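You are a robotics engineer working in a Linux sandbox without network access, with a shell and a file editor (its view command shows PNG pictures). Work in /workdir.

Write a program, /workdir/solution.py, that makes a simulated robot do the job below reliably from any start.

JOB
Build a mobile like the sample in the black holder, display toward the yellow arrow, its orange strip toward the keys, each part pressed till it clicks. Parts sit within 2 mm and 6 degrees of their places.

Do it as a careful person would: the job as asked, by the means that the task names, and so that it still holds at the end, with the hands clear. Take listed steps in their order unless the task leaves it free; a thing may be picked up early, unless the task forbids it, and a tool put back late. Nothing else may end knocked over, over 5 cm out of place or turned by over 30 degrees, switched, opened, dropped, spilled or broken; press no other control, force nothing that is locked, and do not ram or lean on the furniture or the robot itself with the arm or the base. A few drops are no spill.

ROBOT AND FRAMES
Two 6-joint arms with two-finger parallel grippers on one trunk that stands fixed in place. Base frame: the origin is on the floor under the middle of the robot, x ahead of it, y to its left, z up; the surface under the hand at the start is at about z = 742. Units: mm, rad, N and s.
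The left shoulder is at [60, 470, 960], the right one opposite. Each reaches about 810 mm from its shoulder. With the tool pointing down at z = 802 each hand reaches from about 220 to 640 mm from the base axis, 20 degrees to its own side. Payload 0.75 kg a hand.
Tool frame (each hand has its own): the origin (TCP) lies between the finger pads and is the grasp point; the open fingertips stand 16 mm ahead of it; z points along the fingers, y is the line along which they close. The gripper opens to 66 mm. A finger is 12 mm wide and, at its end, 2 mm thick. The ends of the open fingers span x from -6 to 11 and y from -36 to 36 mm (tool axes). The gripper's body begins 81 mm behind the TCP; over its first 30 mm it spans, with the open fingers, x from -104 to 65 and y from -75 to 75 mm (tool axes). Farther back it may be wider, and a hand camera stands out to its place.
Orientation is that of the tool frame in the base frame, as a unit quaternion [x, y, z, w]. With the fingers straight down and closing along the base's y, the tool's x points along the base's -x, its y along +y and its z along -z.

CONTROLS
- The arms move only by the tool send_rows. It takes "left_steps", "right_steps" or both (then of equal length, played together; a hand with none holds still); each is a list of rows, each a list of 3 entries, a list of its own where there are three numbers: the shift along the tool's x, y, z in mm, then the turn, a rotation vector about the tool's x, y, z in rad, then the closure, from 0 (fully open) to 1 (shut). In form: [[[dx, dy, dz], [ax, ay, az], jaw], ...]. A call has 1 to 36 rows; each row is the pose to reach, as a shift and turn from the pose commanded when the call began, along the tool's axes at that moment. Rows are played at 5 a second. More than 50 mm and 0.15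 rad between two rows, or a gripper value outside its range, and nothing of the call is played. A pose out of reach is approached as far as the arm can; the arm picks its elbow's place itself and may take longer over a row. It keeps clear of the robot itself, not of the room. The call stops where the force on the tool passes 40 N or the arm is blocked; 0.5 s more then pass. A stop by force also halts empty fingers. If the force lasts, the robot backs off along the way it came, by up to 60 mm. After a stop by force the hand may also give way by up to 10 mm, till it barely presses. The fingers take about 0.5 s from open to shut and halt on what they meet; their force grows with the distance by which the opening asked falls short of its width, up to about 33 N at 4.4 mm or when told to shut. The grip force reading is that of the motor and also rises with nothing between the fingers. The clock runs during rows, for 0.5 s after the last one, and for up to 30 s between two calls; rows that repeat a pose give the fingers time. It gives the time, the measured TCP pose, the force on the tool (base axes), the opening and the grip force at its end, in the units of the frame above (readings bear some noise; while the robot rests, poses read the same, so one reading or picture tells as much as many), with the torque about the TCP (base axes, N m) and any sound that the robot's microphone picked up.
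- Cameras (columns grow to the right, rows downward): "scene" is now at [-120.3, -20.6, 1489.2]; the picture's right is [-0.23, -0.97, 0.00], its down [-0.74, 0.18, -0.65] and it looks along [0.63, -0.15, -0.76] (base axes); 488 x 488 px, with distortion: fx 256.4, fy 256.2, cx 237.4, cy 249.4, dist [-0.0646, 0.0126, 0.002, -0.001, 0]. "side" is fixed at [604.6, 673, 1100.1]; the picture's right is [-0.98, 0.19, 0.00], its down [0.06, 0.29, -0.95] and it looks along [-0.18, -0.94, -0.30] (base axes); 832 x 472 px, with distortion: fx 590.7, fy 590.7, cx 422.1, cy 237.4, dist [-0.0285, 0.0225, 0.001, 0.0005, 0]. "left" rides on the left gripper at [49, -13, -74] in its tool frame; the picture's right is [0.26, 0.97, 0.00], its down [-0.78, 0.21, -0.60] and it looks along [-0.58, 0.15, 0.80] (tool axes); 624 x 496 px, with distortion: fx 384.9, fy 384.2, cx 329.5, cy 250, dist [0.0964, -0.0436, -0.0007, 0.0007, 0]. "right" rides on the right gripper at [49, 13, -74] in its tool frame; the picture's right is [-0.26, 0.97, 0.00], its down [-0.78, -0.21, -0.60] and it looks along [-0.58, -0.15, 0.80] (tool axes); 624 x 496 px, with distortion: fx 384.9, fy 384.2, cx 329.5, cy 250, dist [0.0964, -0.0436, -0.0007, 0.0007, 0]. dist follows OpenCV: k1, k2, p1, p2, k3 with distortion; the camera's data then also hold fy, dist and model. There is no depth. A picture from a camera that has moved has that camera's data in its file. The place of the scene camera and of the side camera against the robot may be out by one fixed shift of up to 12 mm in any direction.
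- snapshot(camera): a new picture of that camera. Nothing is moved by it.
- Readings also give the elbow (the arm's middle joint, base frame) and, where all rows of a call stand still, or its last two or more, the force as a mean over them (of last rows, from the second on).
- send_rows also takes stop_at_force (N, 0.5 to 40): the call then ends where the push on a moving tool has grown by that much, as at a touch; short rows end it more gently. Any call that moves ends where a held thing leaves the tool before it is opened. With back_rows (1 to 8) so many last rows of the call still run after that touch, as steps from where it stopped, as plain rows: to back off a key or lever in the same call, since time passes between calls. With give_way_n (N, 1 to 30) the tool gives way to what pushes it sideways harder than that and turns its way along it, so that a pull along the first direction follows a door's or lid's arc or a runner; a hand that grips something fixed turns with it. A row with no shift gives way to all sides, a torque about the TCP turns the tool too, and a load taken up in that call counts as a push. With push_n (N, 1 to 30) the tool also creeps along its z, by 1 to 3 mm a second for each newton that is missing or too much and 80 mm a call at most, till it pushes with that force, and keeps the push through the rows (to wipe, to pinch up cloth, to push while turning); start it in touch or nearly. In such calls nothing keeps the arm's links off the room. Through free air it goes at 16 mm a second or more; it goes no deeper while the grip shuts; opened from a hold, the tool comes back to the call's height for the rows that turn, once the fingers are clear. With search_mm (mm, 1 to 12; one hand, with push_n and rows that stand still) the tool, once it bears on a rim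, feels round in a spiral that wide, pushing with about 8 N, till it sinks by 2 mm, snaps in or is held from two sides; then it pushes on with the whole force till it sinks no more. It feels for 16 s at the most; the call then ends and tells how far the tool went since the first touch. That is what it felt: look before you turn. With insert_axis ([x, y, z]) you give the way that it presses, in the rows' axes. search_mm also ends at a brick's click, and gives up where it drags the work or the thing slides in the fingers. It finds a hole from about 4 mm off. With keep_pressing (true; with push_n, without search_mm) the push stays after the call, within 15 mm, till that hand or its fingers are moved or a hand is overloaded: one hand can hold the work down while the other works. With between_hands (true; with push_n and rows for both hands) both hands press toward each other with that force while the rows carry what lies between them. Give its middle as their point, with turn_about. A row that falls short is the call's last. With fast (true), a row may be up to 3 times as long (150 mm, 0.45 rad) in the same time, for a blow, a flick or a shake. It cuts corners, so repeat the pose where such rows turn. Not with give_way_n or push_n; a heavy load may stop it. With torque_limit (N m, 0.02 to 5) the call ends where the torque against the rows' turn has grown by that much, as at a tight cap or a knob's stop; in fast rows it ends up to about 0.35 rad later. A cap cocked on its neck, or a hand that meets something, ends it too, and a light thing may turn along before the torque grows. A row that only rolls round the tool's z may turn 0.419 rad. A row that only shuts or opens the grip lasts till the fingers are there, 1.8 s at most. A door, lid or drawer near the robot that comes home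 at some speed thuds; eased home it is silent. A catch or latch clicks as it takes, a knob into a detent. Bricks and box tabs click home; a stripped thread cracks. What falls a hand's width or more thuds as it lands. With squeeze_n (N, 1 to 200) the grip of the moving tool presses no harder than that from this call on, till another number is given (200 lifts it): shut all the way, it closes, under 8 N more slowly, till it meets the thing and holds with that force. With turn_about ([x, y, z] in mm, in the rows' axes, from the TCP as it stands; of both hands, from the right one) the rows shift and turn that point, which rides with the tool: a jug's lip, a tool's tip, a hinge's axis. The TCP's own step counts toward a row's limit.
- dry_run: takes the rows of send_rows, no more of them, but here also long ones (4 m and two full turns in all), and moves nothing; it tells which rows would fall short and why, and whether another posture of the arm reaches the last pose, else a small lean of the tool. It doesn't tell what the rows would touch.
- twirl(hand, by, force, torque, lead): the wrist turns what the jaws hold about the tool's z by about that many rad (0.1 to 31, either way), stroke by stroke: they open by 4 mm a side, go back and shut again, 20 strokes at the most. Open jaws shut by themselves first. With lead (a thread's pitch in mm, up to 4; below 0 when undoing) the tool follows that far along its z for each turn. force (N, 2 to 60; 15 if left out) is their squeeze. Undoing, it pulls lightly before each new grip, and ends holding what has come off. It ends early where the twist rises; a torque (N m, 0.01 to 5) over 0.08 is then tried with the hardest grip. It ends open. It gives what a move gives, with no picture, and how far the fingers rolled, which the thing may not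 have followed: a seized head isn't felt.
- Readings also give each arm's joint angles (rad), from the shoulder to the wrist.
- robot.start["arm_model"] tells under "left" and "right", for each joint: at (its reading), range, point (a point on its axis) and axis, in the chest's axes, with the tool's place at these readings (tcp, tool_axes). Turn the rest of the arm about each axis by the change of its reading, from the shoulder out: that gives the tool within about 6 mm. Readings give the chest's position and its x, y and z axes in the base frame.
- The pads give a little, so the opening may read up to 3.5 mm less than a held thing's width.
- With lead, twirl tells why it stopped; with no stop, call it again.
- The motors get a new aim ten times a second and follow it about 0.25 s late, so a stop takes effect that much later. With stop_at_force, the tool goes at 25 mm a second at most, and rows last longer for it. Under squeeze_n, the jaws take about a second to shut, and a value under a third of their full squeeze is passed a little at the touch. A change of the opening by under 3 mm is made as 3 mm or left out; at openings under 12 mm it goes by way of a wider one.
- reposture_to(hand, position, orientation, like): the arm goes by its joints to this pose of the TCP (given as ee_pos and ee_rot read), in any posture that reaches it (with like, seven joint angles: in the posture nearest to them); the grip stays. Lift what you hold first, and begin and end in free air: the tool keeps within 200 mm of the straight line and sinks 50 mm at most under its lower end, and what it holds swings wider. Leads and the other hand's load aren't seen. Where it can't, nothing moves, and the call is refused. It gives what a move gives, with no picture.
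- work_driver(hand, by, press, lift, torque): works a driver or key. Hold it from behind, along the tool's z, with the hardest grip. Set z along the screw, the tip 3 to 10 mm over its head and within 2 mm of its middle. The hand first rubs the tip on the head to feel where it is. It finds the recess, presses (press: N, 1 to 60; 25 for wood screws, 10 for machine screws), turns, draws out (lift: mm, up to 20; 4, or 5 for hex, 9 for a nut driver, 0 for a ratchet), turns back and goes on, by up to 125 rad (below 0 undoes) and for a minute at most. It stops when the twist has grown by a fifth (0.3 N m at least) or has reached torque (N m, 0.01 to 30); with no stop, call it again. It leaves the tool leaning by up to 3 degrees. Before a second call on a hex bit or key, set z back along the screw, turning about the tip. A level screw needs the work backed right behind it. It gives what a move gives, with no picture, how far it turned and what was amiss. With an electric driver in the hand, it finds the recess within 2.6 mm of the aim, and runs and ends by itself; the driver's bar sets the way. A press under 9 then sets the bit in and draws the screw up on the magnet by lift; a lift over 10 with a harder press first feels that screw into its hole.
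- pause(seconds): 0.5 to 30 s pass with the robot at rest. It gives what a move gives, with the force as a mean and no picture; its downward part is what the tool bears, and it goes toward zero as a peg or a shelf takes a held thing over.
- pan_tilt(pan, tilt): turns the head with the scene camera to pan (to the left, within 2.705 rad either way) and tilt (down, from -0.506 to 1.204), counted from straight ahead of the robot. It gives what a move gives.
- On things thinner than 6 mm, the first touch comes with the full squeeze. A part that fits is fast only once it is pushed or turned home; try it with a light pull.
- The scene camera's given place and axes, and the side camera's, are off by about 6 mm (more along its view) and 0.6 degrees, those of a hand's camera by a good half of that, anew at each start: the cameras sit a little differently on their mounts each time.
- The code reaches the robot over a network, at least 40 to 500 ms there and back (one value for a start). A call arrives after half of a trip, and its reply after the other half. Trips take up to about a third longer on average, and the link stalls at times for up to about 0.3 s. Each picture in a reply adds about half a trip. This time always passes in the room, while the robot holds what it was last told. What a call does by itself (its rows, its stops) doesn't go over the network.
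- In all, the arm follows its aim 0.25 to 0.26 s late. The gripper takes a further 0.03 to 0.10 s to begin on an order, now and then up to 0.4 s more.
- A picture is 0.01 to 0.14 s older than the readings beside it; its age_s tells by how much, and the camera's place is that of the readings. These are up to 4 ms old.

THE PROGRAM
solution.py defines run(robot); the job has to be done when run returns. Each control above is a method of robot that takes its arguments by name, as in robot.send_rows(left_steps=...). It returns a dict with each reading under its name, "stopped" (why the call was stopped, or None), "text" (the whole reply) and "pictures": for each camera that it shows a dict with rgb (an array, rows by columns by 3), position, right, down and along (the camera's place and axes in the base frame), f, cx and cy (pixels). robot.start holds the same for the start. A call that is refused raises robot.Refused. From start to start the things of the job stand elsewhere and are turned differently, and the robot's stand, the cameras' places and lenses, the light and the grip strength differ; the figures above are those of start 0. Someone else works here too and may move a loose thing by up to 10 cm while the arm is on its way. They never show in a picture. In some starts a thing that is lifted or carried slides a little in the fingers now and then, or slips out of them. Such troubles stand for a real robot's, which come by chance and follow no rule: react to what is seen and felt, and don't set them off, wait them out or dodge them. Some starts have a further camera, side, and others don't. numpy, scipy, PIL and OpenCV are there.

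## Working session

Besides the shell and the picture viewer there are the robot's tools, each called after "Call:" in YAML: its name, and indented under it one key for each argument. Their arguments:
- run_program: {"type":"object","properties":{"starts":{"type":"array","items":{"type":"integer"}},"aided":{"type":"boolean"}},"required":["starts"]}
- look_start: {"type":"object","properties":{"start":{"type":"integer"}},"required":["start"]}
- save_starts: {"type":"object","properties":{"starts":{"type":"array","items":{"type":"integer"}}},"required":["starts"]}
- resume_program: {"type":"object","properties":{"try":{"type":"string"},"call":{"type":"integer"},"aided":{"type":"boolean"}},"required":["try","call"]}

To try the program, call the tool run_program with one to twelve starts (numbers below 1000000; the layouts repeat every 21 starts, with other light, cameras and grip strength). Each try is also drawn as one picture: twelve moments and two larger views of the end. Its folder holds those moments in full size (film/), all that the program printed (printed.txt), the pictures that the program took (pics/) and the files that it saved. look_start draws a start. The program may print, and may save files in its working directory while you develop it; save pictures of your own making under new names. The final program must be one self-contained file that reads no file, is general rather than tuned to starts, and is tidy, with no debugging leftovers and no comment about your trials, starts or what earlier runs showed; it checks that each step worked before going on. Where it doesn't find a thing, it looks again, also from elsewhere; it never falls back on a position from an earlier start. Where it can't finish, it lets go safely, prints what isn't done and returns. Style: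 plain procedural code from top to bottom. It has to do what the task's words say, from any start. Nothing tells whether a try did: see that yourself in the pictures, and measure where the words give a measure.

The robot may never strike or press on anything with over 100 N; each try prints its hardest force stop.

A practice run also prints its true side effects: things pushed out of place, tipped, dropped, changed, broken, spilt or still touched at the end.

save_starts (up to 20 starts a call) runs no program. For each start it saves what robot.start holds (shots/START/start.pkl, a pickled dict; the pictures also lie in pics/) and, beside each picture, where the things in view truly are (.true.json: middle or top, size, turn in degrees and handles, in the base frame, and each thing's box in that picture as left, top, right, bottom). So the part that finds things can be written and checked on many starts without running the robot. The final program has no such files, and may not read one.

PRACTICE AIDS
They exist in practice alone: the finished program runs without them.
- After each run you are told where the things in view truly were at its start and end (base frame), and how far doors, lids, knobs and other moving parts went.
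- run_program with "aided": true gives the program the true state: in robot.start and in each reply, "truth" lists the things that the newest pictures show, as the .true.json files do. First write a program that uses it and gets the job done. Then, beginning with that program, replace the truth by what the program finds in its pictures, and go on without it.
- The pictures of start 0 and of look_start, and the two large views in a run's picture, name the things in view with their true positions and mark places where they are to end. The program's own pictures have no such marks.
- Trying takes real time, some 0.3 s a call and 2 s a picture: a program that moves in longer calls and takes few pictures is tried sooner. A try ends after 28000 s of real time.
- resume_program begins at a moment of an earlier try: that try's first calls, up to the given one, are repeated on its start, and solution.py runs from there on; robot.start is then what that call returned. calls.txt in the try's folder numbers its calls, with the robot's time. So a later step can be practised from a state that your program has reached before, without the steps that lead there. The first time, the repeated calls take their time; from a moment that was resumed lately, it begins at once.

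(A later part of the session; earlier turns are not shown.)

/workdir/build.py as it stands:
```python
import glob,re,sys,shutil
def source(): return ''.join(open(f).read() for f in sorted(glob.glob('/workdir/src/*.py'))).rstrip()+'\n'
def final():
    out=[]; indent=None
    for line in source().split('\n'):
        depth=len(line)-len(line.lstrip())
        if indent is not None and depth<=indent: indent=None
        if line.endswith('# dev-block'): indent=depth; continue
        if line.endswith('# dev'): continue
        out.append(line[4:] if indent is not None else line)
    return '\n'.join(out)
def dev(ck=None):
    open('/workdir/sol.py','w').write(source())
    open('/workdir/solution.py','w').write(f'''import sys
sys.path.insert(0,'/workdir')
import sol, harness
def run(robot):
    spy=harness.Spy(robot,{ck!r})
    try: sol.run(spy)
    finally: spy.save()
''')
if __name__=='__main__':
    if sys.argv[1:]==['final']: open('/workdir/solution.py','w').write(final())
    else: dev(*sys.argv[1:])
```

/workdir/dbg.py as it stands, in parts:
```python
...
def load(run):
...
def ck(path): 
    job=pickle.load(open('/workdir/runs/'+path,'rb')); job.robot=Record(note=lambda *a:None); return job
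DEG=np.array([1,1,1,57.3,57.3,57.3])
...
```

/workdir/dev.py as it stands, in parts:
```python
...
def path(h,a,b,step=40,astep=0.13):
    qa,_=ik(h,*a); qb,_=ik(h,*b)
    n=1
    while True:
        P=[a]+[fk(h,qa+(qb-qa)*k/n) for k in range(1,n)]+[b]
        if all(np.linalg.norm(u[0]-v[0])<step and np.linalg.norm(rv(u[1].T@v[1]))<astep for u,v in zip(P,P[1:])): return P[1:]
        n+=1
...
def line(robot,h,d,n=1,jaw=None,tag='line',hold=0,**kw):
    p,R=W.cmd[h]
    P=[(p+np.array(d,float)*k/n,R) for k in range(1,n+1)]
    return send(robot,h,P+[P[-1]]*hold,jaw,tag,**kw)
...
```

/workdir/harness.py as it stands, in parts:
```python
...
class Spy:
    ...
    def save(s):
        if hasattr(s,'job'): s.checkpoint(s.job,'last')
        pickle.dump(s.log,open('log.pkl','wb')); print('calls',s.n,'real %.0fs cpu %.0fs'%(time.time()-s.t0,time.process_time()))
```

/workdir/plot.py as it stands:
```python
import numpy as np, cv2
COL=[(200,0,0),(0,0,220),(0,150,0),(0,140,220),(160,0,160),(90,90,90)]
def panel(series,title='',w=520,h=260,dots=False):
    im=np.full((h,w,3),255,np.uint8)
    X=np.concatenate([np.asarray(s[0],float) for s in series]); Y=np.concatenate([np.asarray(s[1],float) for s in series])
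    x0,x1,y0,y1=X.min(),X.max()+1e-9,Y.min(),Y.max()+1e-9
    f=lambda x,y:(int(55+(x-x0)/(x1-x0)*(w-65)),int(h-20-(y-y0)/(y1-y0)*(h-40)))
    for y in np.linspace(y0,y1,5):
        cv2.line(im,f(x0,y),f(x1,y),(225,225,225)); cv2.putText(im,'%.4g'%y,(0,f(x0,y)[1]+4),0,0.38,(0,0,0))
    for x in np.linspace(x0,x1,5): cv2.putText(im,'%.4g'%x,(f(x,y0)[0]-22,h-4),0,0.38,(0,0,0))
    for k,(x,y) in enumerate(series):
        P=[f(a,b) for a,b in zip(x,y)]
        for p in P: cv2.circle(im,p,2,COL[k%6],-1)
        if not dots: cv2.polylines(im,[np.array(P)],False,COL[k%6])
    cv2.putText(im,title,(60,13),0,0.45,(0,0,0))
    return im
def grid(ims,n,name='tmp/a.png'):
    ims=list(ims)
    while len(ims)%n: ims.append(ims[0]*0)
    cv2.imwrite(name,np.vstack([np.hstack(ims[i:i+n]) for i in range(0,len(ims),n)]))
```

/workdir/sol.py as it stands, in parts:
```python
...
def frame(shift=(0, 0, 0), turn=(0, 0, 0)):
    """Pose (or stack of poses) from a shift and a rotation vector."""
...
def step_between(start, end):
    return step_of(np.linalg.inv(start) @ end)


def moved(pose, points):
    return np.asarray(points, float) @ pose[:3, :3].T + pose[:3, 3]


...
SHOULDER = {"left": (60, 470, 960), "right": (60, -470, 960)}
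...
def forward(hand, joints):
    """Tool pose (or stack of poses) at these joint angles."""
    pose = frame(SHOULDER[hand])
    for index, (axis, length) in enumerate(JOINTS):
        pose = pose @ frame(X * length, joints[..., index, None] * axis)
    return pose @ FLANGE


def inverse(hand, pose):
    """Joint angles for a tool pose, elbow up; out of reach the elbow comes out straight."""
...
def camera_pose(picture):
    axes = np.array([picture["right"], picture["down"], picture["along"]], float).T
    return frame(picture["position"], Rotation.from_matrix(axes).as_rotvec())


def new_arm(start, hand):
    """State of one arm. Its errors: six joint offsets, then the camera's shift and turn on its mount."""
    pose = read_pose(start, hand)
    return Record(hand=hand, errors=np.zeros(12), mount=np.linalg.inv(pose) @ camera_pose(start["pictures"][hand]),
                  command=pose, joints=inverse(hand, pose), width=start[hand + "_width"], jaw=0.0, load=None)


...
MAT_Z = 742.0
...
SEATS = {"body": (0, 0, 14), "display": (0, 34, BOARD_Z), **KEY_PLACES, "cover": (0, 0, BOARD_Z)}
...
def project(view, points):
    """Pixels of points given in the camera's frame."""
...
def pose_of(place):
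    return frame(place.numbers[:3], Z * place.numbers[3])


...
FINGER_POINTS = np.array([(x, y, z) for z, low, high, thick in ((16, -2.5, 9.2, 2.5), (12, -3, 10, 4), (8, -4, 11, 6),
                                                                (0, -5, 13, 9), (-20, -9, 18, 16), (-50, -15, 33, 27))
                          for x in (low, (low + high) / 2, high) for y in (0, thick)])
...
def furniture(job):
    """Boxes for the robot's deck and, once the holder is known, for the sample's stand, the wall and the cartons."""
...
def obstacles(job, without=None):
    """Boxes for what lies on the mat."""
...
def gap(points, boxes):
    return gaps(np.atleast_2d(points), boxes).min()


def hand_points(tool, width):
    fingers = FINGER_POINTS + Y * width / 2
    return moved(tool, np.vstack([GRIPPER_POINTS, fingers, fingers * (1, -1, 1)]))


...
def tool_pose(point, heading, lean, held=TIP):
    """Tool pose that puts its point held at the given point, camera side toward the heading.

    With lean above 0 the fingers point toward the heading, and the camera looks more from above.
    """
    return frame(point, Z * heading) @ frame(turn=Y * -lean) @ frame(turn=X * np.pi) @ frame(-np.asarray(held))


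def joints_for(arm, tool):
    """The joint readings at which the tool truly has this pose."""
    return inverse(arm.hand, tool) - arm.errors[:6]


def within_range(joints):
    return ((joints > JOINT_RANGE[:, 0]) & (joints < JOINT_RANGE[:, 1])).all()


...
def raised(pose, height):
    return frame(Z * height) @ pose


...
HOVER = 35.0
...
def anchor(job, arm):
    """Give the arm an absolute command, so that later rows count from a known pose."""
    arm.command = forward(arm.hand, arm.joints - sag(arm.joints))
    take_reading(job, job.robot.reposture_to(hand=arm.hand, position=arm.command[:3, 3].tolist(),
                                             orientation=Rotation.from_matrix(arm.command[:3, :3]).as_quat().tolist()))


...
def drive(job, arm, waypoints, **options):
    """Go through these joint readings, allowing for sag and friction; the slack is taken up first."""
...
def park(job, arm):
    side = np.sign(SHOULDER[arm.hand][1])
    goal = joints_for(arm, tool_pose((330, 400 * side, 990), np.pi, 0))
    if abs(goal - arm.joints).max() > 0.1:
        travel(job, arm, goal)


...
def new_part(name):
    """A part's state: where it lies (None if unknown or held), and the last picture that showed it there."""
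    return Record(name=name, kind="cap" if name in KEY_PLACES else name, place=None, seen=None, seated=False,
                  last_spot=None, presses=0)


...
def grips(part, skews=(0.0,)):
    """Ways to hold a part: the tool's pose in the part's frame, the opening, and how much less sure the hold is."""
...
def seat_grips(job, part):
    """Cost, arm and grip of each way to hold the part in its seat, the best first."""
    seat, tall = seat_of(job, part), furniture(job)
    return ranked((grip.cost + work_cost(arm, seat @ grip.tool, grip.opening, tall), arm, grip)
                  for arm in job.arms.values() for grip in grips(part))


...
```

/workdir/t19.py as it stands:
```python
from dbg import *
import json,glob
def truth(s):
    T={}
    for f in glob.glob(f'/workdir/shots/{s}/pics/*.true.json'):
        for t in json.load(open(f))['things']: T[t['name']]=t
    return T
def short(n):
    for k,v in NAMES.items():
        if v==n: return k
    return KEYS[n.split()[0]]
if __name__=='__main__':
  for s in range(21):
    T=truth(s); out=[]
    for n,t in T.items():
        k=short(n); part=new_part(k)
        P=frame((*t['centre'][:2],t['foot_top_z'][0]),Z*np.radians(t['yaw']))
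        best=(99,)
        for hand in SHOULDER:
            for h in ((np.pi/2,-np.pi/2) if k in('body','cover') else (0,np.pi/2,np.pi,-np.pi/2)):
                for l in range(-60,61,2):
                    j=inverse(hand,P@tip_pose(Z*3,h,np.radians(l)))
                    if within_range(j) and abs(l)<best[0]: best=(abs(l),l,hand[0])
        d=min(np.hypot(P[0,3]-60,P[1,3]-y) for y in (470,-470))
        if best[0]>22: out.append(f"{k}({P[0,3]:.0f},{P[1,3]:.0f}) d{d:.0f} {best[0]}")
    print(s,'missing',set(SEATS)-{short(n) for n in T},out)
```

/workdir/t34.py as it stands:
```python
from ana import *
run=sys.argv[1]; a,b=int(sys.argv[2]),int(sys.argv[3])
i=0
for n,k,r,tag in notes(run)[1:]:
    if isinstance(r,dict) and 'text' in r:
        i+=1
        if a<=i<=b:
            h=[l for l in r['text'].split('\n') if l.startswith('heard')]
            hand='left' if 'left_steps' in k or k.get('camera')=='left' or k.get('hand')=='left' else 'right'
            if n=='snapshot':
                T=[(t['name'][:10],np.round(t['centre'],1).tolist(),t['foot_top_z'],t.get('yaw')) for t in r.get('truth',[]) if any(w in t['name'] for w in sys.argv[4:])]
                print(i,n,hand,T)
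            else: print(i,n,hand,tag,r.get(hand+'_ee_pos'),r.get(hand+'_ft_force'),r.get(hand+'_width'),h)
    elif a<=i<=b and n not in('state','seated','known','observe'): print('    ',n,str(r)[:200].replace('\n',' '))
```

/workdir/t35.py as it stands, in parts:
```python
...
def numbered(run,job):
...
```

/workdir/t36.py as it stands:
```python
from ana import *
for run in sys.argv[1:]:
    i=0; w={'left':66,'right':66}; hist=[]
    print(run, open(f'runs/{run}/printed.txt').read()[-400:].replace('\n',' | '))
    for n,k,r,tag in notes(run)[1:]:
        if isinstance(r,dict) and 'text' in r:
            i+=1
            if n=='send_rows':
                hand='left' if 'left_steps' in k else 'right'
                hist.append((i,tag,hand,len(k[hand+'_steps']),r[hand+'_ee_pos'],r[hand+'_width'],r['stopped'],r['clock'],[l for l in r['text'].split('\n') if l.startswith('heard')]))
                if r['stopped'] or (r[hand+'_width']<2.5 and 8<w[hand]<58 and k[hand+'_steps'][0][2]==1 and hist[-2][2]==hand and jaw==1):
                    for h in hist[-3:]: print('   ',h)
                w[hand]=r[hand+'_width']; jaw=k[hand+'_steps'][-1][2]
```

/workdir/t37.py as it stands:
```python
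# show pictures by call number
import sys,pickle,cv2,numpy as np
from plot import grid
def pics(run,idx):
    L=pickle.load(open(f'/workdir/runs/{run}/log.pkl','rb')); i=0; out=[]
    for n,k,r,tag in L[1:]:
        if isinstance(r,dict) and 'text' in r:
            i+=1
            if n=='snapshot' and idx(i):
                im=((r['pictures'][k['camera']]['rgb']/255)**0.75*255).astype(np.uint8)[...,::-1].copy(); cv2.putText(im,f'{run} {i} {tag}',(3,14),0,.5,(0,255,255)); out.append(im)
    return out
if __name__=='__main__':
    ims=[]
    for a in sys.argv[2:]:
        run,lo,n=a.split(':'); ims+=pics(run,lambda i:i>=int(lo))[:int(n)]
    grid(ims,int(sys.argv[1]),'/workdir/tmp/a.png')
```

View /workdir/tmp/a.png

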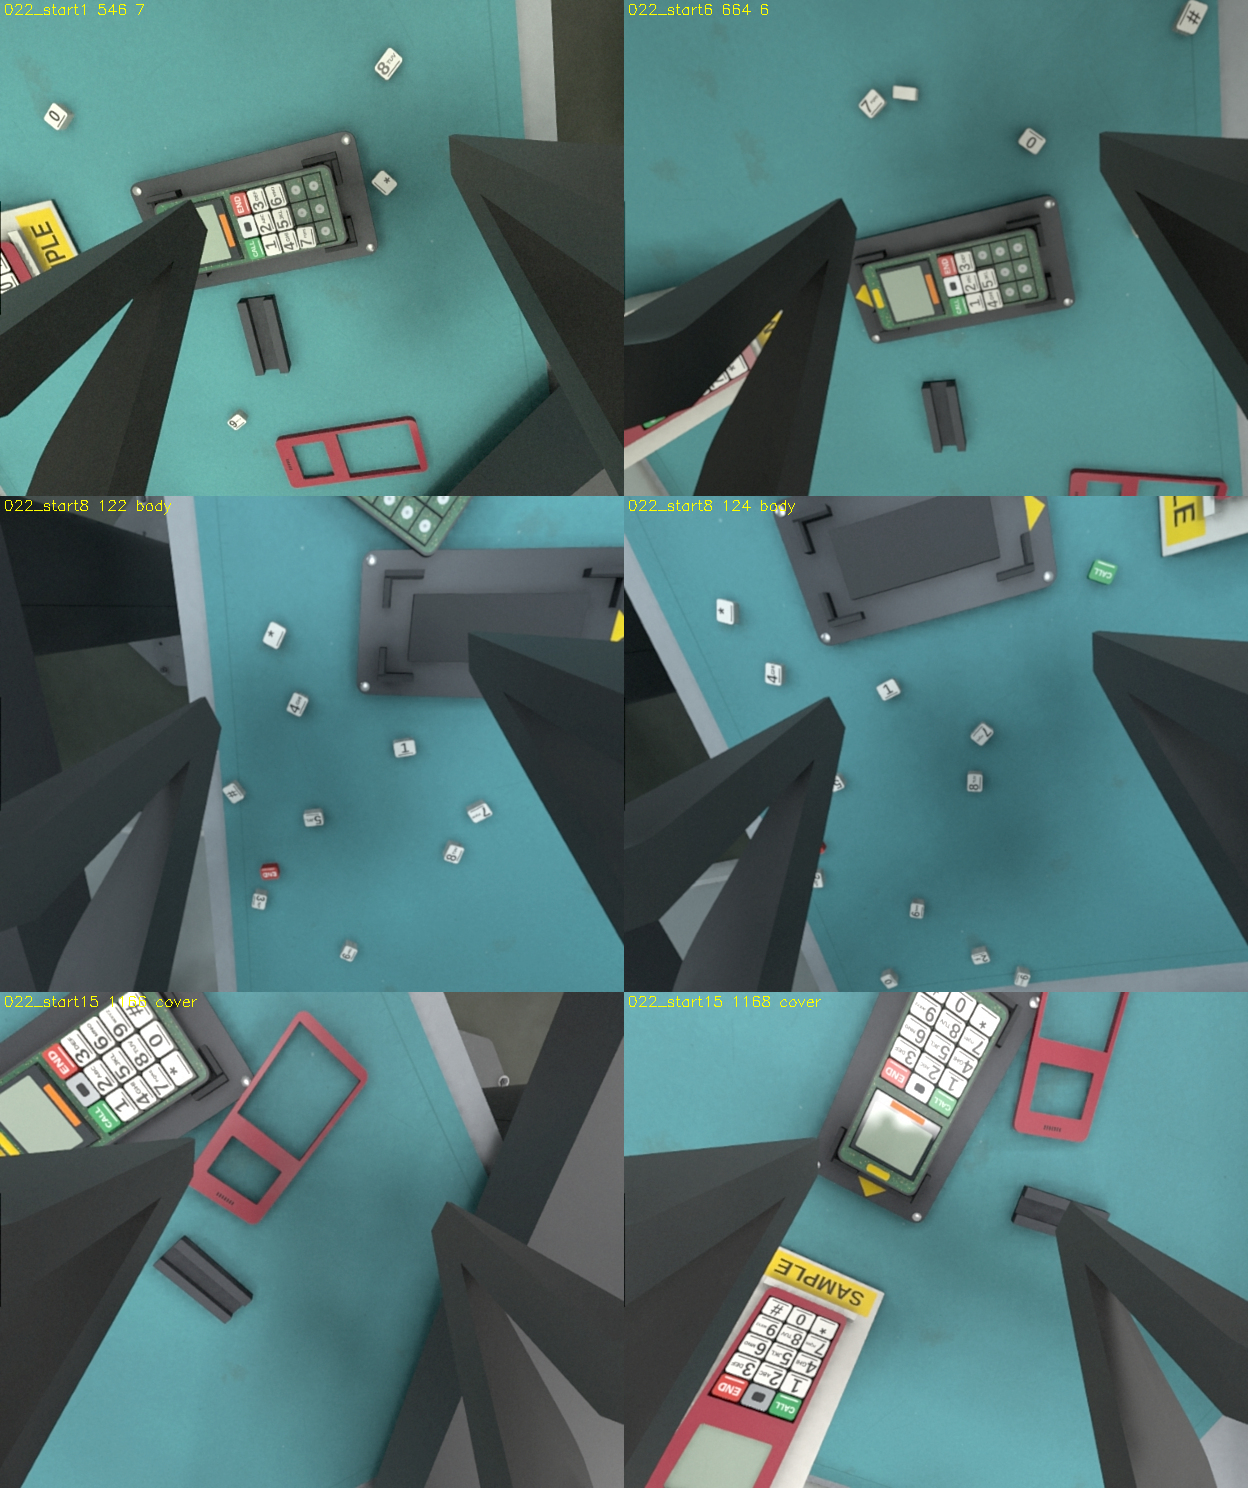

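```bash
cd /workdir; export OPENBLAS_NUM_THREADS=1
cat > t38.py <<'E'
from dbg import *
for run,key in (('022_start4','2'),('022_start13','2'),('022_start2','display')):
    job=ck(run+'/ck_last.pkl'); part=job.parts[key]
    print(run,part.place and part.place.numbers, job.holder.place.numbers, len(seat_grips(job,part)))
    if not part.place: continue
    pose=pose_of(part.place); tall,low=furniture(job),obstacles(job,part)
    print('in holder frame',step_between(pose_of(job.holder.place),pose)*DEG)
    for arm in job.arms.values():
        print(arm.hand,arm.errors[:6]*57.3)
        for g in grips(part,(0,-.42,.42)):
            t=pose@g.tool; j=joints_for(arm,t); ja=joints_for(arm,raised(t,HOVER)); p=hand_points(t,g.opening)
            if j[2]>0.1: print('  h%.0f lean %.0f'%(np.degrees(g.heading),np.degrees(np.arcsin(g.tool[:2,2]@g.tool[:2,0]/np.linalg.norm(g.tool[:2,0])))),j,within_range(j),within_range(ja),'%.1f %.1f'%(gap(p,tall),gap(p,low)))
E
python t38.py | head -90
```

```text
022_start4 [657.12 177.2  743.25  -0.62] [436.07 107.51 743.26  -0.78] 41
in holder frame [108.   205.07  -0.01   0.     0.     9.05]
left [ 0.4   0.01 -0.35 -0.42 -0.37  2.44]
  h0 lean 20 [-0.44 -0.19  0.43 -0.07  1.01 -2.97] False False -43.1 54.2
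  h0 lean 26 [-0.44 -0.3   0.67 -0.12  0.77 -2.92] False False -42.6 44.9
  h0 lean 32 [-0.43 -0.36  0.83 -0.19  0.57 -2.84] True True -41.5 33.9
  h0 lean 35 [-0.43 -0.38  0.9  -0.25  0.48 -2.78] True True -40.5 29.1
  h0 lean 38 [-0.42 -0.4   0.96 -0.34  0.39 -2.69] True True -43.2 25.4
  h0 lean 20 [-0.4  -0.03  0.11 -0.22  1.24 -2.48] False False -38.9 78.5
  h0 lean 26 [-0.37 -0.2   0.47 -0.33  0.98 -2.36] True True -44.1 68.1
  h0 lean 32 [-0.35 -0.27  0.64 -0.48  0.82 -2.22] True True -42.3 59.7
  h0 lean 35 [-0.34 -0.29  0.71 -0.57  0.76 -2.13] True True -42.9 56.7
  h0 lean 38 [-0.33 -0.3   0.77 -0.67  0.71 -2.03] True True -47.3 54.4
  h0 lean 20 [-0.49 -0.18  0.4   0.12  1.03  2.77] False False -26.5 38.4
  h0 lean 26 [-0.5  -0.29  0.65  0.19  0.79  2.71] True True -32.1 24.3
  h0 lean 32 [-0.51 -0.35  0.81  0.29  0.6   2.6 ] True True -33.1 10.1
  h0 lean 35 [-0.52 -0.37  0.88  0.37  0.51  2.52] True True -33.8 2.9
  h0 lean 38 [-0.52 -0.39  0.94  0.49  0.43  2.41] True True -35.7 -2.5
  h90 lean 38 [-0.64 -0.01  0.16  0.66  1.21  1.76] False False 2.6 9.6
  h180 lean -32 [-0.43 -0.34  0.79 -0.18  0.6   0.28] True True -47.0 55.3
  h180 lean -26 [-0.44 -0.27  0.6  -0.11  0.81  0.21] True True -41.9 62.6
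  h180 lean -20 [-0.44 -0.14  0.32 -0.07  1.07  0.17] False False -40.7 70.1
  h180 lean -32 [-0.36 -0.25  0.6  -0.46  0.84  0.9 ] True True -44.0 87.4
  h180 lean -26 [-0.38 -0.17  0.4  -0.32  1.01  0.75] False False -35.3 92.3
  h180 lean -32 [-0.51 -0.33  0.77  0.28  0.63 -0.52] True True -32.7 47.8
  h180 lean -26 [-0.5  -0.26  0.58  0.18  0.83 -0.42] True True -30.9 55.4
  h180 lean -20 [-0.49 -0.13  0.29  0.12  1.09 -0.36] False False -29.9 63.9
right [-0.44  0.16 -0.86  1.8  -1.12 -1.62]
022_start13 [ 559.12 -106.54  743.29   -3.03] [435.31 -79.68 743.48  -1.57] 49
in holder frame [ 26.69 123.84  -0.18   0.     0.   -83.47]
left [-1.    0.06 -0.04  2.63 -2.06 -2.62]
right [-0.98  0.1  -0.55  2.65 -0.77  3.37]
  h0 lean -32 [ 0.75 -0.46  1.04 -0.61  0.62  0.96] True True 2.5 10.1
  h0 lean -26 [ 0.73 -0.43  0.93 -0.42  0.74  0.78] True True 3.2 11.6
  h0 lean -20 [ 0.71 -0.38  0.79 -0.29  0.89  0.65] True True 4.2 11.6
  h0 lean -14 [ 0.69 -0.3   0.63 -0.19  1.07  0.56] True True 4.4 11.7
  h0 lean -8 [ 0.67 -0.19  0.38 -0.12  1.28  0.5 ] False False 0.5 11.7
  h0 lean -32 [ 0.8  -0.34  0.78 -0.66  0.97  1.35] True True -0.2 10.1
  h0 lean -26 [ 0.77 -0.32  0.7  -0.51  1.03  1.22] True True 0.8 11.2
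  h0 lean -20 [ 0.74 -0.28  0.6  -0.38  1.11  1.1 ] True True 1.3 11.1
  h0 lean -14 [ 0.71 -0.22  0.45 -0.27  1.23  1.  ] True False 0.9 10.9
  h0 lean -8 [ 0.68 -0.11  0.21 -0.16  1.41  0.93] False False -12.9 10.7
  h0 lean -32 [ 0.67 -0.51  1.14 -0.21  0.41  0.19] True True -1.9 11.0
  h0 lean -26 [ 0.66 -0.47  1.02 -0.14  0.6   0.12] True True -0.9 12.1
  h0 lean -20 [ 0.66 -0.42  0.87 -0.1   0.79  0.08] True True -1.2 13.1
  h0 lean -14 [ 0.65 -0.34  0.69 -0.08  0.99  0.06] True True -1.7 13.5
  h0 lean -8 [ 0.65 -0.22  0.44 -0.06  1.23  0.05] False False -6.7 13.4
  h90 lean -32 [ 0.48 -0.29  0.67  0.56  1.08 -1.54] True True -4.9 17.3
  h90 lean -26 [ 0.51 -0.27  0.6   0.42  1.12 -1.43] True True -4.1 18.2
  h90 lean -20 [ 0.55 -0.24  0.51  0.3   1.2  -1.33] True True -4.4 19.1
  h90 lean -14 [ 0.58 -0.18  0.38  0.18  1.3  -1.24] False False -4.7 19.2
  h90 lean -32 [ 0.53 -0.44  0.98  0.55  0.71 -1.21] True True -4.7 12.2
  h90 lean -26 [ 0.55 -0.4   0.88  0.37  0.81 -1.04] True True -5.3 13.0
  h90 lean -20 [ 0.58 -0.36  0.75  0.23  0.94 -0.9 ] True True -5.9 13.7
  h90 lean -14 [ 0.6  -0.29  0.59  0.13  1.1  -0.81] True True -5.6 14.4
  h90 lean -8 [ 0.62 -0.17  0.35  0.04  1.31 -0.74] False False -6.2 14.7
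  h180 lean 8 [ 0.67 -0.23  0.47 -0.12  1.23 -2.63] True True 4.5 11.9
  h180 lean 14 [ 0.69 -0.33  0.68 -0.2   1.04 -2.57] True True 4.0 11.9
  h180 lean 20 [ 0.71 -0.39  0.84 -0.3   0.87 -2.48] True True 4.1 11.9
  h180 lean 26 [ 0.73 -0.44  0.96 -0.44  0.73 -2.34] True True 3.1 11.9
  h180 lean 32 [ 0.75 -0.47  1.07 -0.63  0.61 -2.15] True True 2.5 7.0
  h180 lean 35 [ 0.76 -0.48  1.11 -0.76  0.56 -2.03] True True 2.4 3.3
  h180 lean 38 [ 0.77 -0.49  1.15 -0.9   0.53 -1.88] True True 2.8 -3.4
  h180 lean 8 [ 0.69 -0.15  0.31 -0.17  1.36 -2.2 ] False False 1.1 10.7
  h180 lean 14 [ 0.72 -0.24  0.5  -0.27  1.21 -2.12] True True 0.6 11.0
  h180 lean 20 [ 0.75 -0.29  0.63 -0.39  1.1  -2.02] True True 1.1 11.2
  h180 lean 26 [ 0.78 -0.33  0.73 -0.52  1.01 -1.91] True True 0.7 11.3
  h180 lean 32 [ 0.81 -0.34  0.8  -0.67  0.96 -1.77] True True -0.3 5.2
  h180 lean 35 [ 0.82 -0.35  0.83 -0.75  0.94 -1.7 ] True True -0.5 3.3
  h180 lean 38 [ 0.84 -0.35  0.86 -0.83  0.93 -1.62] True True 0.1 -3.4
  h180 lean 3 [ 0.65 -0.09  0.19 -0.05  1.45 -3.1 ] False False -1.6 13.7
  h180 lean 8 [ 0.65 -0.26  0.53 -0.06  1.19 -3.09] False False -0.9 13.7
  h180 lean 14 [ 0.66 -0.36  0.75 -0.08  0.96 -3.08] False False -1.9 13.9
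  h180 lean 20 [ 0.66 -0.43  0.92 -0.1   0.76 -3.06] False False -1.4 14.0
  h180 lean 26 [ 0.66 -0.49  1.06 -0.14  0.57 -3.02] False False -1.0 13.2
  h180 lean 32 [ 0.67 -0.52  1.17 -0.22  0.39 -2.94] False False -2.0 11.1
  h180 lean 35 [ 0.67 -0.53  1.22 -0.29  0.3  -2.87] True True -2.4 5.1
  h180 lean 38 [ 0.67 -0.54  1.27 -0.43  0.22 -2.73] False False -2.1 4.4
  h270 lean 8 [ 0.6  -0.11  0.23  0.08  1.41  1.96] False False -4.4 18.8
  h270 lean 14 [ 0.57 -0.2   0.42  0.19  1.27  1.89] False False -4.6 19.2
  h270 lean 20 [ 0.54 -0.25  0.54  0.3   1.18  1.8 ] True True -4.5 19.6
  h270 lean 26 [ 0.5  -0.28  0.63  0.43  1.11  1.7 ] True True -4.1 19.3
  h270 lean 32 [ 0.47 -0.29  0.69  0.56  1.07  1.58] True True -4.3 18.7
  h270 lean 35 [ 0.46 -0.29  0.72  0.63  1.06  1.52] True True -4.7 18.2
  h270 lean 38 [ 0.44 -0.29  0.74  0.7   1.05  1.46] True True -5.1 17.4
  h270 lean 8 [ 0.61 -0.22  0.44  0.04  1.26  2.39] False False -6.3 14.8
  h270 lean 14 [ 0.59 -0.31  0.65  0.13  1.07  2.32] True True -5.7 14.8
  h270 lean 20 [ 0.57 -0.37  0.79  0.24  0.92  2.22] True True -5.9 14.4
  h270 lean 26 [ 0.54 -0.42  0.91  0.38  0.8   2.08] True True -5.3 13.7
  h270 lean 32 [ 0.52 -0.44  1.01  0.57  0.7   1.9 ] True True -4.7 12.9
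```

```bash
cd /workdir; export OPENBLAS_NUM_THREADS=1; python - <<'E'
from t19 import *
for s in (4,13):
    T=truth(s)
    print(s,[(n,t['centre']) for n,t in T.items() if 'two' in n])
import cv2
a=cv2.imread('start0/pics/000_side.png'); print(a.shape)
b=cv2.imread('runs/022_start4/film/09_%s'%[f for f in __import__('os').listdir('runs/022_start4/film') if f.startswith('09')][0][3:]); print(b.shape)
a=cv2.resize(a,None,fx=1.5,fy=1.5,interpolation=cv2.INTER_CUBIC)
b=cv2.resize(b,(a.shape[1],b.shape[0]*a.shape[1]//b.shape[1]))
cv2.imwrite('tmp/a.png',np.vstack([a,b]))
E
```

```text
4 [('two keycap', [653.0, 175.0, 745.0])]
13 [('two keycap', [553.0, -107.0, 745.0])]
(472, 832, 3)
(400, 640, 3)
```

View /workdir/tmp/a.png

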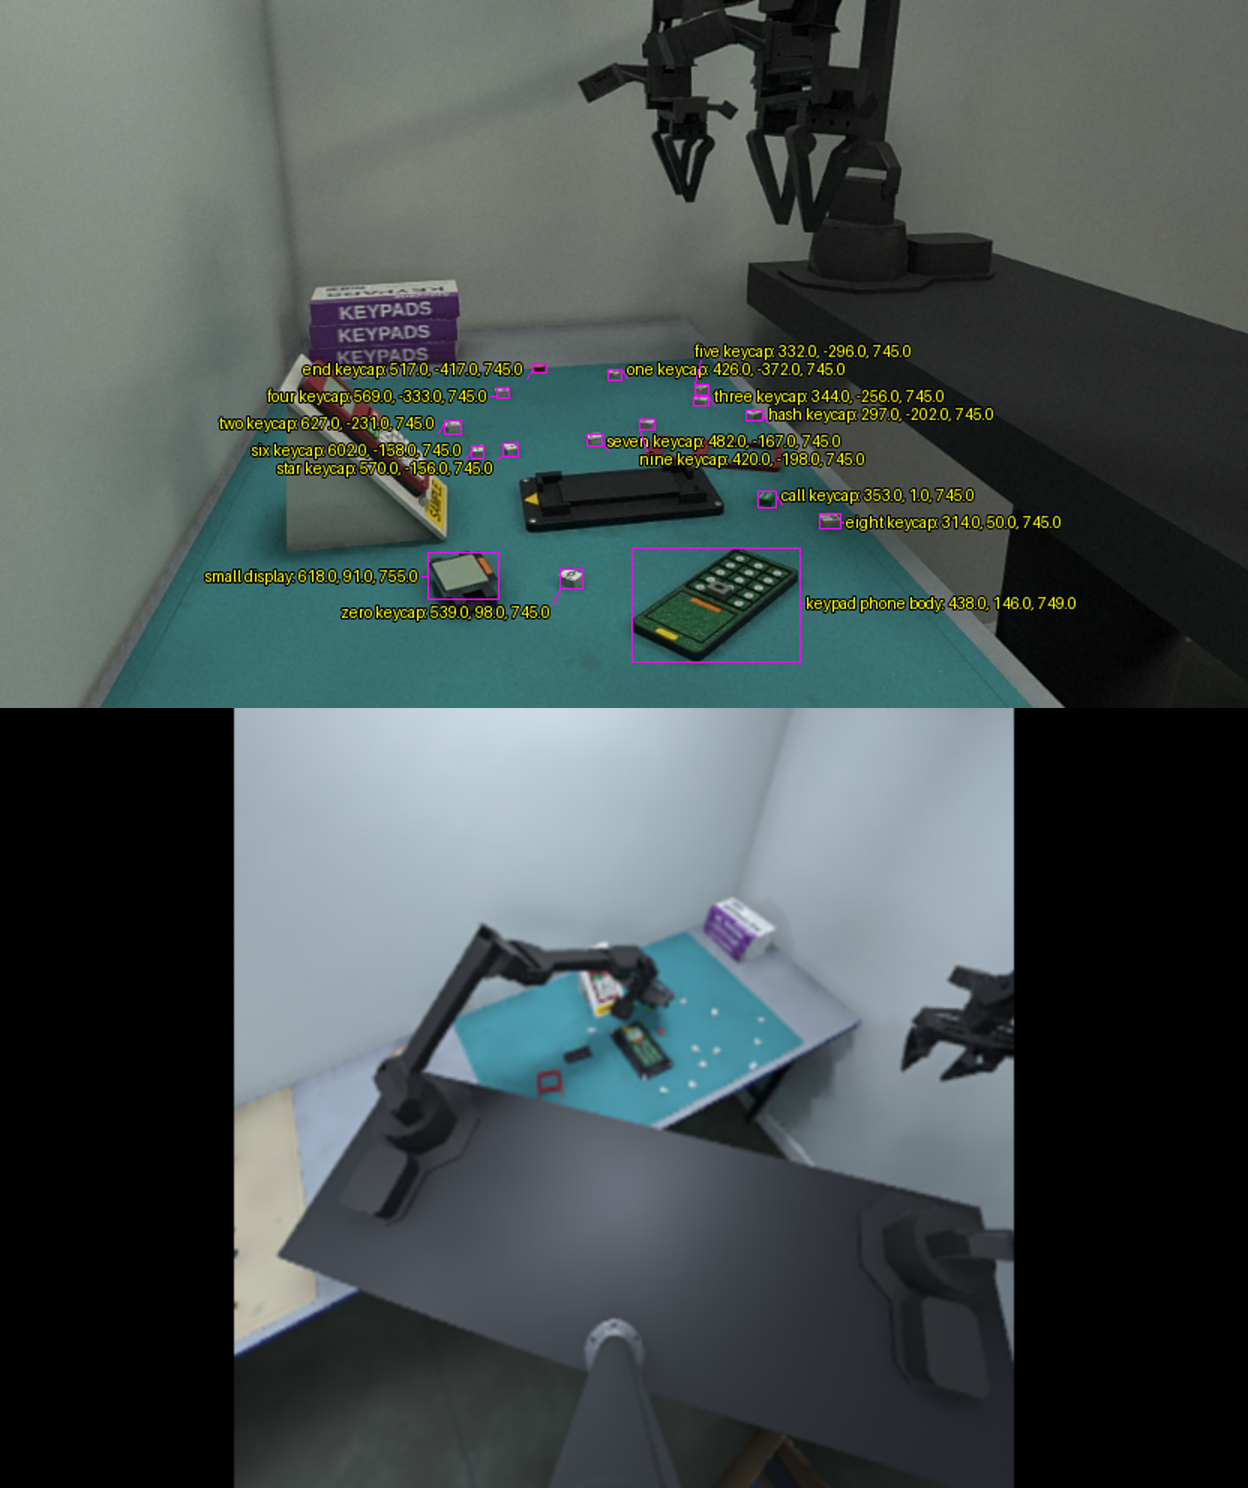

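```bash
cd /workdir; cat exp.py | head -30; cat > solution.py <<'E'
import sys
sys.path.insert(0,'/workdir')
from sol import *
import harness
def run(robot):
    robot=harness.Spy(robot)
    job = Record(robot=robot, arms={hand: new_arm(robot.start, hand) for hand in SHOULDER}, places=[], sightings=[],
                 mat_z=MAT_Z, holder=new_part("holder"), parts={name: new_part(name) for name in SEATS}, rest=None, clicks=0)
    for arm in job.arms.values(): anchor(job,arm)
    arm=job.arms['left']
    park(job,job.arms['right'])
    drive(job,job.arms['right'],[joints_for(job.arms['right'],tool_pose((330,-700,990),np.pi,0))],rest=2)
    for jaw in (0.0,0.6):
        arm.jaw=jaw
        for h in ((-11,34,79,124,169) if jaw==0 else (169,124,79,34)):
            drive(job,arm,[joints_for(arm,tool_pose((530,290,870),np.radians(h),0))],rest=3)
            robot.snapshot(camera='side')
    robot.save()
E
```

```text
import sys
sys.path.insert(0,'/workdir')
from sol import *
from harness import *
np.set_printoptions(precision=2,suppress=True,linewidth=170)
DEG=np.array([1,1,1,57.3,57.3,57.3])
STD=('clock','left','right','chest','head')
def extra(r): return [l for l in r['text'].split('\n') if not l.startswith(STD)]
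def st(job,arm,tag,ref=None):
    r=job.reply; tip=moved(tool_now(arm),TIP) if ref is None else -miss_of(arm,*ref)[:3]
    print(tag,tip,'w',arm.width,'F',r[arm.hand+'_ft_force'],extra(r))
def resume(robot,path):
    robot=Spy(robot); job=pickle.load(open('/workdir/runs/'+path,'rb')); job.robot=robot; return robot,job
def measure(job,arm,part,dz=0):
    v=look(job,arm); S=seat_of(job,part)
    if part.kind=='cap':
        m=fit_cap(v,raised(S,dz),part.name,3.5,0.25); print('  seat',part.name,'%.2f'%m.score,step_between(S,m.pose)*DEG); return m.pose
    fit=fit_edges(v,EDGES[part.kind],np.linalg.inv(true_camera(v))@S,(3,3,3,.08,.08,.08),(4,2,1,1))
    print('  seat',part.name,'%.2f'%fit.share,step_between(S,true_camera(v)@fit.pose)*DEG); return true_camera(v)@fit.pose
def cap_inhand(job,arm,part):
    v=look(job,arm); P=true_tool(arm,v.joints)@arm.load.pose
    m=fit_cap(v,P,part.name,2.5,0.15); print('  inhand %.2f'%m.score,step_between(P,m.pose)*DEG)
    arm.load.pose=np.linalg.inv(true_tool(arm,v.joints))@m.pose; return v
def cap_trial(job,name,off,drop,plan=0):
    part=job.parts[name]; _,arm,grip=plans(job,part)[plan]; print('==',name,off,drop,arm.hand,round(np.degrees(grip.heading)),round(np.degrees(grip.lean)))
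    job.robot.tag=name; pick(job,part,arm,grip); print('  w',arm.width,'held',step_of(grip.tool@arm.load.pose)*DEG)
    look(job,arm); move_to(job,arm,raised(tool_now(arm),30),pace=12,rest=1); cap_inhand(job,arm,part)
    goal=lambda: seat_of(job,part)@frame((off[0],off[1],0),Z*np.radians(off[2]))@np.linalg.inv(arm.load.pose)
    travel(job,arm,joints_for(arm,raised(goal(),25)),rest=1); observe(job,arm)
    tool=goal(); c=arm.load.pose[:3,3]; ref=(tool,c)
```

Call:
run_program:
  starts: [0]
  aided: true

```text
start 0: the program crashed; ended at 8 s after 5 calls; force stops 1, the hardest at 52 N; side effects: none; picture: runs/023_start0/film.png
truly, at the start (base frame, mm): keypad phone body middle [438.0, 146.0, 749.0], turned -51.0 degrees; small display middle [618.0, 91.0, 755.0], turned -74.0 degrees; call keycap middle [353.0, 1.0, 745.0], turned 52.0 degrees; end keycap middle [517.0, -417.0, 745.0], turned 163.0 degrees; one keycap middle [426.0, -372.0, 745.0], turned -48.0 degrees; two keycap middle [627.0, -231.0, 745.0], turned -168.0 degrees; three keycap middle [344.0, -256.0, 745.0], turned 147.0 degrees; four keycap middle [569.0, -333.0, 745.0], turned 0.0 degrees; five keycap middle [332.0, -296.0, 745.0], turned -147.0 degrees; six keycap middle [602.0, -158.0, 745.0], turned 93.0 degrees; seven keycap middle [482.0, -167.0, 745.0], turned -166.0 degrees; eight keycap middle [314.0, 50.0, 745.0], turned -2.0 degrees; nine keycap middle [420.0, -198.0, 745.0], turned 152.0 degrees; star keycap middle [570.0, -156.0, 745.0], turned 108.0 degrees; zero keycap middle [539.0, 98.0, 745.0], turned 138.0 degrees; hash keycap middle [297.0, -202.0, 745.0], turned -150.0 degrees
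truly, at the end (base frame, mm): keypad phone body middle [438.0, 146.0, 749.0], turned -51.0 degrees; small display middle [618.0, 91.0, 755.0], turned -74.0 degrees; call keycap middle [353.0, 1.0, 745.0], turned 52.0 degrees; end keycap middle [517.0, -417.0, 745.0], turned 163.0 degrees; one keycap middle [426.0, -372.0, 745.0], turned -48.0 degrees; two keycap middle [627.0, -231.0, 745.0], turned -168.0 degrees; three keycap middle [344.0, -256.0, 745.0], turned 147.0 degrees; four keycap middle [569.0, -333.0, 745.0], turned 0.0 degrees; five keycap middle [332.0, -296.0, 745.0], turned -147.0 degrees; six keycap middle [602.0, -158.0, 745.0], turned 93.0 degrees; seven keycap middle [482.0, -167.0, 745.0], turned -166.0 degrees; eight keycap middle [314.0, 50.0, 745.0], turned -2.0 degrees; nine keycap middle [420.0, -198.0, 745.0], turned 152.0 degrees; star keycap middle [570.0, -156.0, 745.0], turned 108.0 degrees; zero keycap middle [539.0, 98.0, 745.0], turned 138.0 degrees; hash keycap middle [297.0, -202.0, 745.0], turned -150.0 degrees
Traceback (most recent call last):
  File "solution.py", line 12, in run
    drive(job,job.arms['right'],[joints_for(job.arms['right'],tool_pose((330,-700,990),np.pi,0))],rest=2)
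    ~~~~~^^^^^^^^^^^^^^^^^^^^^^^^^^^^^^^^^^^^^^^^^^^^^^^^^^^^^^^^^^^^^^^^^^^^^^^^^^^^^^^^^^^^^^^^^^^^^^^^
  File "/workdir/sol.py", line 667, in drive
    play(job, arm, commands, **options)
    ~~~~^^^^^^^^^^^^^^^^^^^^^^^^^^^^^^^
  File "/workdir/sol.py", line 658, in play
    raise Trouble(f"the {arm.hand} arm was stopped: {reply['stopped']}")
sol.Trouble: the right arm was stopped: stopped in row 9 (right hand): the force on the tool passed its limit at 52 N (the readings are from after the stop); the commanded pose is now the measured one
```

```bash
cd /workdir; sed -i '/330,-700/d' solution.py
```

```text
(no output)
```

Call:
run_program:
  starts: [0]
  aided: true

```text
start 0: the program crashed; ended at 38 s after 22 calls; force stops 0; side effects: none; picture: runs/024_start0/film.png
truly, at the start (base frame, mm): keypad phone body middle [438.0, 146.0, 749.0], turned -51.0 degrees; small display middle [618.0, 91.0, 755.0], turned -74.0 degrees; call keycap middle [353.0, 1.0, 745.0], turned 52.0 degrees; end keycap middle [517.0, -417.0, 745.0], turned 163.0 degrees; one keycap middle [426.0, -372.0, 745.0], turned -48.0 degrees; two keycap middle [627.0, -231.0, 745.0], turned -168.0 degrees; three keycap middle [344.0, -256.0, 745.0], turned 147.0 degrees; four keycap middle [569.0, -333.0, 745.0], turned 0.0 degrees; five keycap middle [332.0, -296.0, 745.0], turned -147.0 degrees; six keycap middle [602.0, -158.0, 745.0], turned 93.0 degrees; seven keycap middle [482.0, -167.0, 745.0], turned -166.0 degrees; eight keycap middle [314.0, 50.0, 745.0], turned -2.0 degrees; nine keycap middle [420.0, -198.0, 745.0], turned 152.0 degrees; star keycap middle [570.0, -156.0, 745.0], turned 108.0 degrees; zero keycap middle [539.0, 98.0,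 745.0], turned 138.0 degrees; hash keycap middle [297.0, -202.0, 745.0], turned -150.0 degrees
truly, at the end (base frame, mm): keypad phone body middle [438.0, 146.0, 749.0], turned -51.0 degrees; small display middle [618.0, 91.0, 755.0], turned -74.0 degrees; call keycap middle [353.0, 1.0, 745.0], turned 52.0 degrees; end keycap middle [517.0, -417.0, 745.0], turned 163.0 degrees; one keycap middle [426.0, -372.0, 745.0], turned -48.0 degrees; two keycap middle [627.0, -231.0, 745.0], turned -168.0 degrees; three keycap middle [344.0, -256.0, 745.0], turned 147.0 degrees; four keycap middle [569.0, -333.0, 745.0], turned 0.0 degrees; five keycap middle [332.0, -296.0, 745.0], turned -147.0 degrees; six keycap middle [602.0, -158.0, 745.0], turned 93.0 degrees; seven keycap middle [482.0, -167.0, 745.0], turned -166.0 degrees; eight keycap middle [314.0, 50.0, 745.0], turned -2.0 degrees; nine keycap middle [420.0, -198.0, 745.0], turned 152.0 degrees; star keycap middle [570.0, -156.0, 745.0], turned 108.0 degrees; zero keycap middle [539.0, 98.0, 745.0], turned 138.0 degrees; hash keycap middle [297.0, -202.0, 745.0], turned -150.0 degrees
Traceback (most recent call last):
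  File "solution.py", line 17, in run
    robot.save()
    ~~~~~~~~~~^^
  File "/workdir/harness.py", line 23, in save
    if hasattr(s,'job'): s.checkpoint(s.job,'last')
                         ~~~~~~~~~~~~^^^^^^^^^^^^^^
  File "/workdir/harness.py", line 17, in checkpoint
    name={'*':'star','#':'hash'}.get(name,name); parts=[job.holder,*job.parts.values()]; seen=[p.seen for p in parts]
                                                        ^^^^^^^^^^
AttributeError: 'function' object has no attribute 'holder'
```

```bash
cd /workdir; sed -i "s/if hasattr(s,'job')/if 'job' in s.__dict__/" harness.py; ls runs/024_start0/pics; cat > t39.py <<'E'
from dbg import *
import json,glob
fs=sorted(glob.glob('runs/024_start0/pics/*side.png'))[1:]
ims=[]
cam=json.load(open(glob.glob('runs/024_start0/pics/000_side.json')[0])); print(cam)
C=camera_pose(cam); v=Record(focus=np.array([cam['f'],cam.get('fy',cam['f'])]),centre=np.array([cam['cx'],cam['cy']]),lens=cam['dist'])
for f,h in zip(fs,(-11,34,79,124,169,169,124,79,34)):
    im=cv2.imread(f); im=((im/255)**0.55*255).astype(np.uint8)
    ims.append(im[0:400,220:620].copy())
grid(ims,3,'tmp/a.png')
E
python t39.py
```

```text
000_left.json
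000_left.png
000_right.json
000_right.png
000_scene.json
000_scene.png
000_side.json
000_side.png
007_side.json
007_side.png
010_side.json
010_side.png
012_side.json
012_side.png
015_side.json
015_side.png
017_side.json
017_side.png
020_side.json
020_side.png
022_side.json
022_side.png
025_side.json
025_side.png
027_side.json
027_side.png
{'position': [604.6, 673.0, 1100.1], 'right': [-0.9815, 0.1912, 0.0], 'down': [0.0567, 0.2911, -0.955], 'along': [-0.1826, -0.9374, -0.2966], 'f': 590.7, 'cx': 422.1, 'cy': 237.4, 'fy': 590.7, 'dist': [-0.0285, 0.0225, 0.001, 0.0005, 0], 'model': 'radial', 'age_s': 0.087}
```

View /workdir/tmp/a.png

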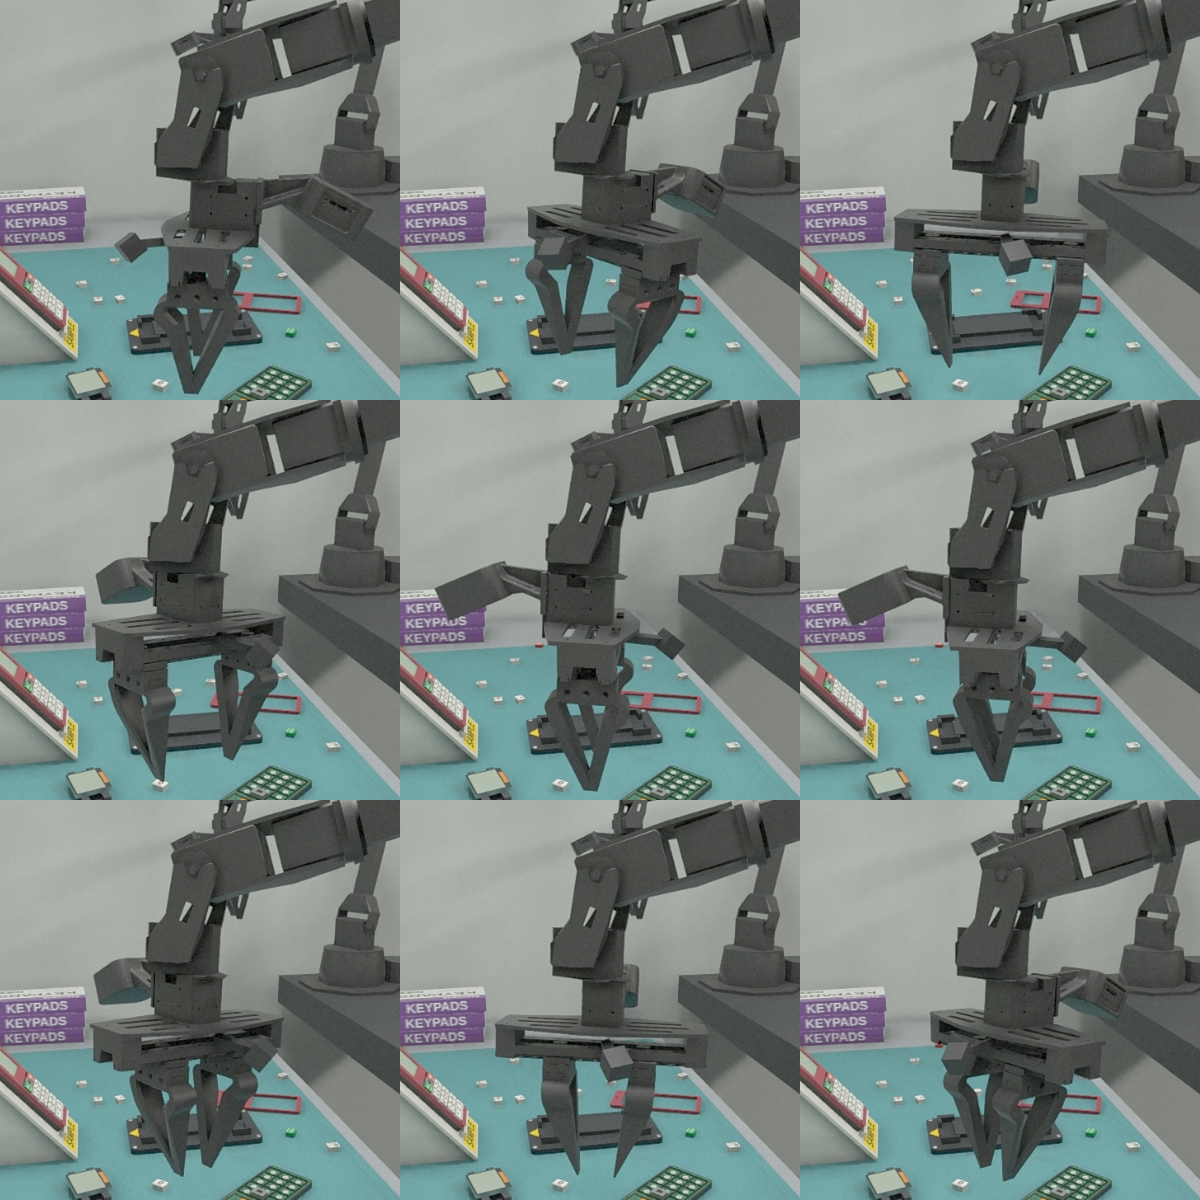

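```bash
cd /workdir; cat > t39.py <<'E'
from dbg import *
import json,glob,itertools
from scipy.optimize import least_squares
fs=sorted(glob.glob('runs/024_start0/pics/*side.png'))[1:]
cam=json.load(open(glob.glob('runs/024_start0/pics/000_side.json')[0]))
C=camera_pose(cam); v=Record(focus=np.array([cam['f'],cam.get('fy',cam['f'])]),centre=np.array([cam['cx'],cam['cy']]),lens=cam['dist'])
H=(-11,34,79,124,169)
# fingertip pixels picked by hand (crop coords) 
tips={2:[(149,369),(241,374)],1:[(163,354),(222,387)],3:[(163,381),(234,360)]}
def tool(h,e): 
    j=inverse('left',tool_pose((530,290,870),np.radians(h),0)); return frame(e[:3])@forward('left',j+np.r_[0,0,0,e[3:6]])
def res(e):
    r=[]
    for i,pp in tips.items():
        P=project(v,moved(np.linalg.inv(C)@tool(H[i],e),[(3.3,-33.5,16),(3.3,33.5,16)]))-(220,0); P=P[np.argsort(P[:,0])]
        r+=list((P-pp).ravel())
    return np.r_[r,e[:3]/8,e[3:]/0.04]
e=least_squares(res,np.zeros(6)).x; print(e,res(e))
B=[((-12,-76,-98),(22,76,-68)),((-24,-40,-98),(36,40,-88)),((-118,-24,-142),(-24,24,-90)),((36,-24,-92),(62,-2,-62)),((-28,-26,-200),(30,26,-98))]
ims=[]
for i in (0,2,4,1):
    im=cv2.imread(fs[i]); im=((im/255)**0.55*255).astype(np.uint8); im=cv2.resize(im,None,fx=2,fy=2)
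    T=np.linalg.inv(C)@tool(H[i],e)
    for lo,hi in B:
        c=np.array(list(itertools.product(*zip(lo,hi)))); P=(project(v,moved(T,c))*2).astype(int)
        for a in range(8):
            for b in (1,2,4):
                if not a&b: cv2.line(im,tuple(P[a].tolist()),tuple(P[a|b].tolist()),(0,255,255),1)
    for p in project(v,moved(T,np.vstack([FINGER_POINTS+Y*33,(FINGER_POINTS+Y*33)*(1,-1,1)]))): cv2.circle(im,tuple((p*2).astype(int).tolist()),2,(0,0,255),-1)
    ims.append(im[220:800,540:1220].copy())
grid(ims,2,'tmp/a.png')
E
python t39.py
```

```text
[-5.23 -9.41  8.04  0.09 -0.02  0.05] [ 0.86 -1.92 -0.04 -0.56  4.59  0.63  4.37  0.45 -4.6   2.11 -5.24 -0.73 -0.65 -1.18  1.01  2.19 -0.56  1.32]
```

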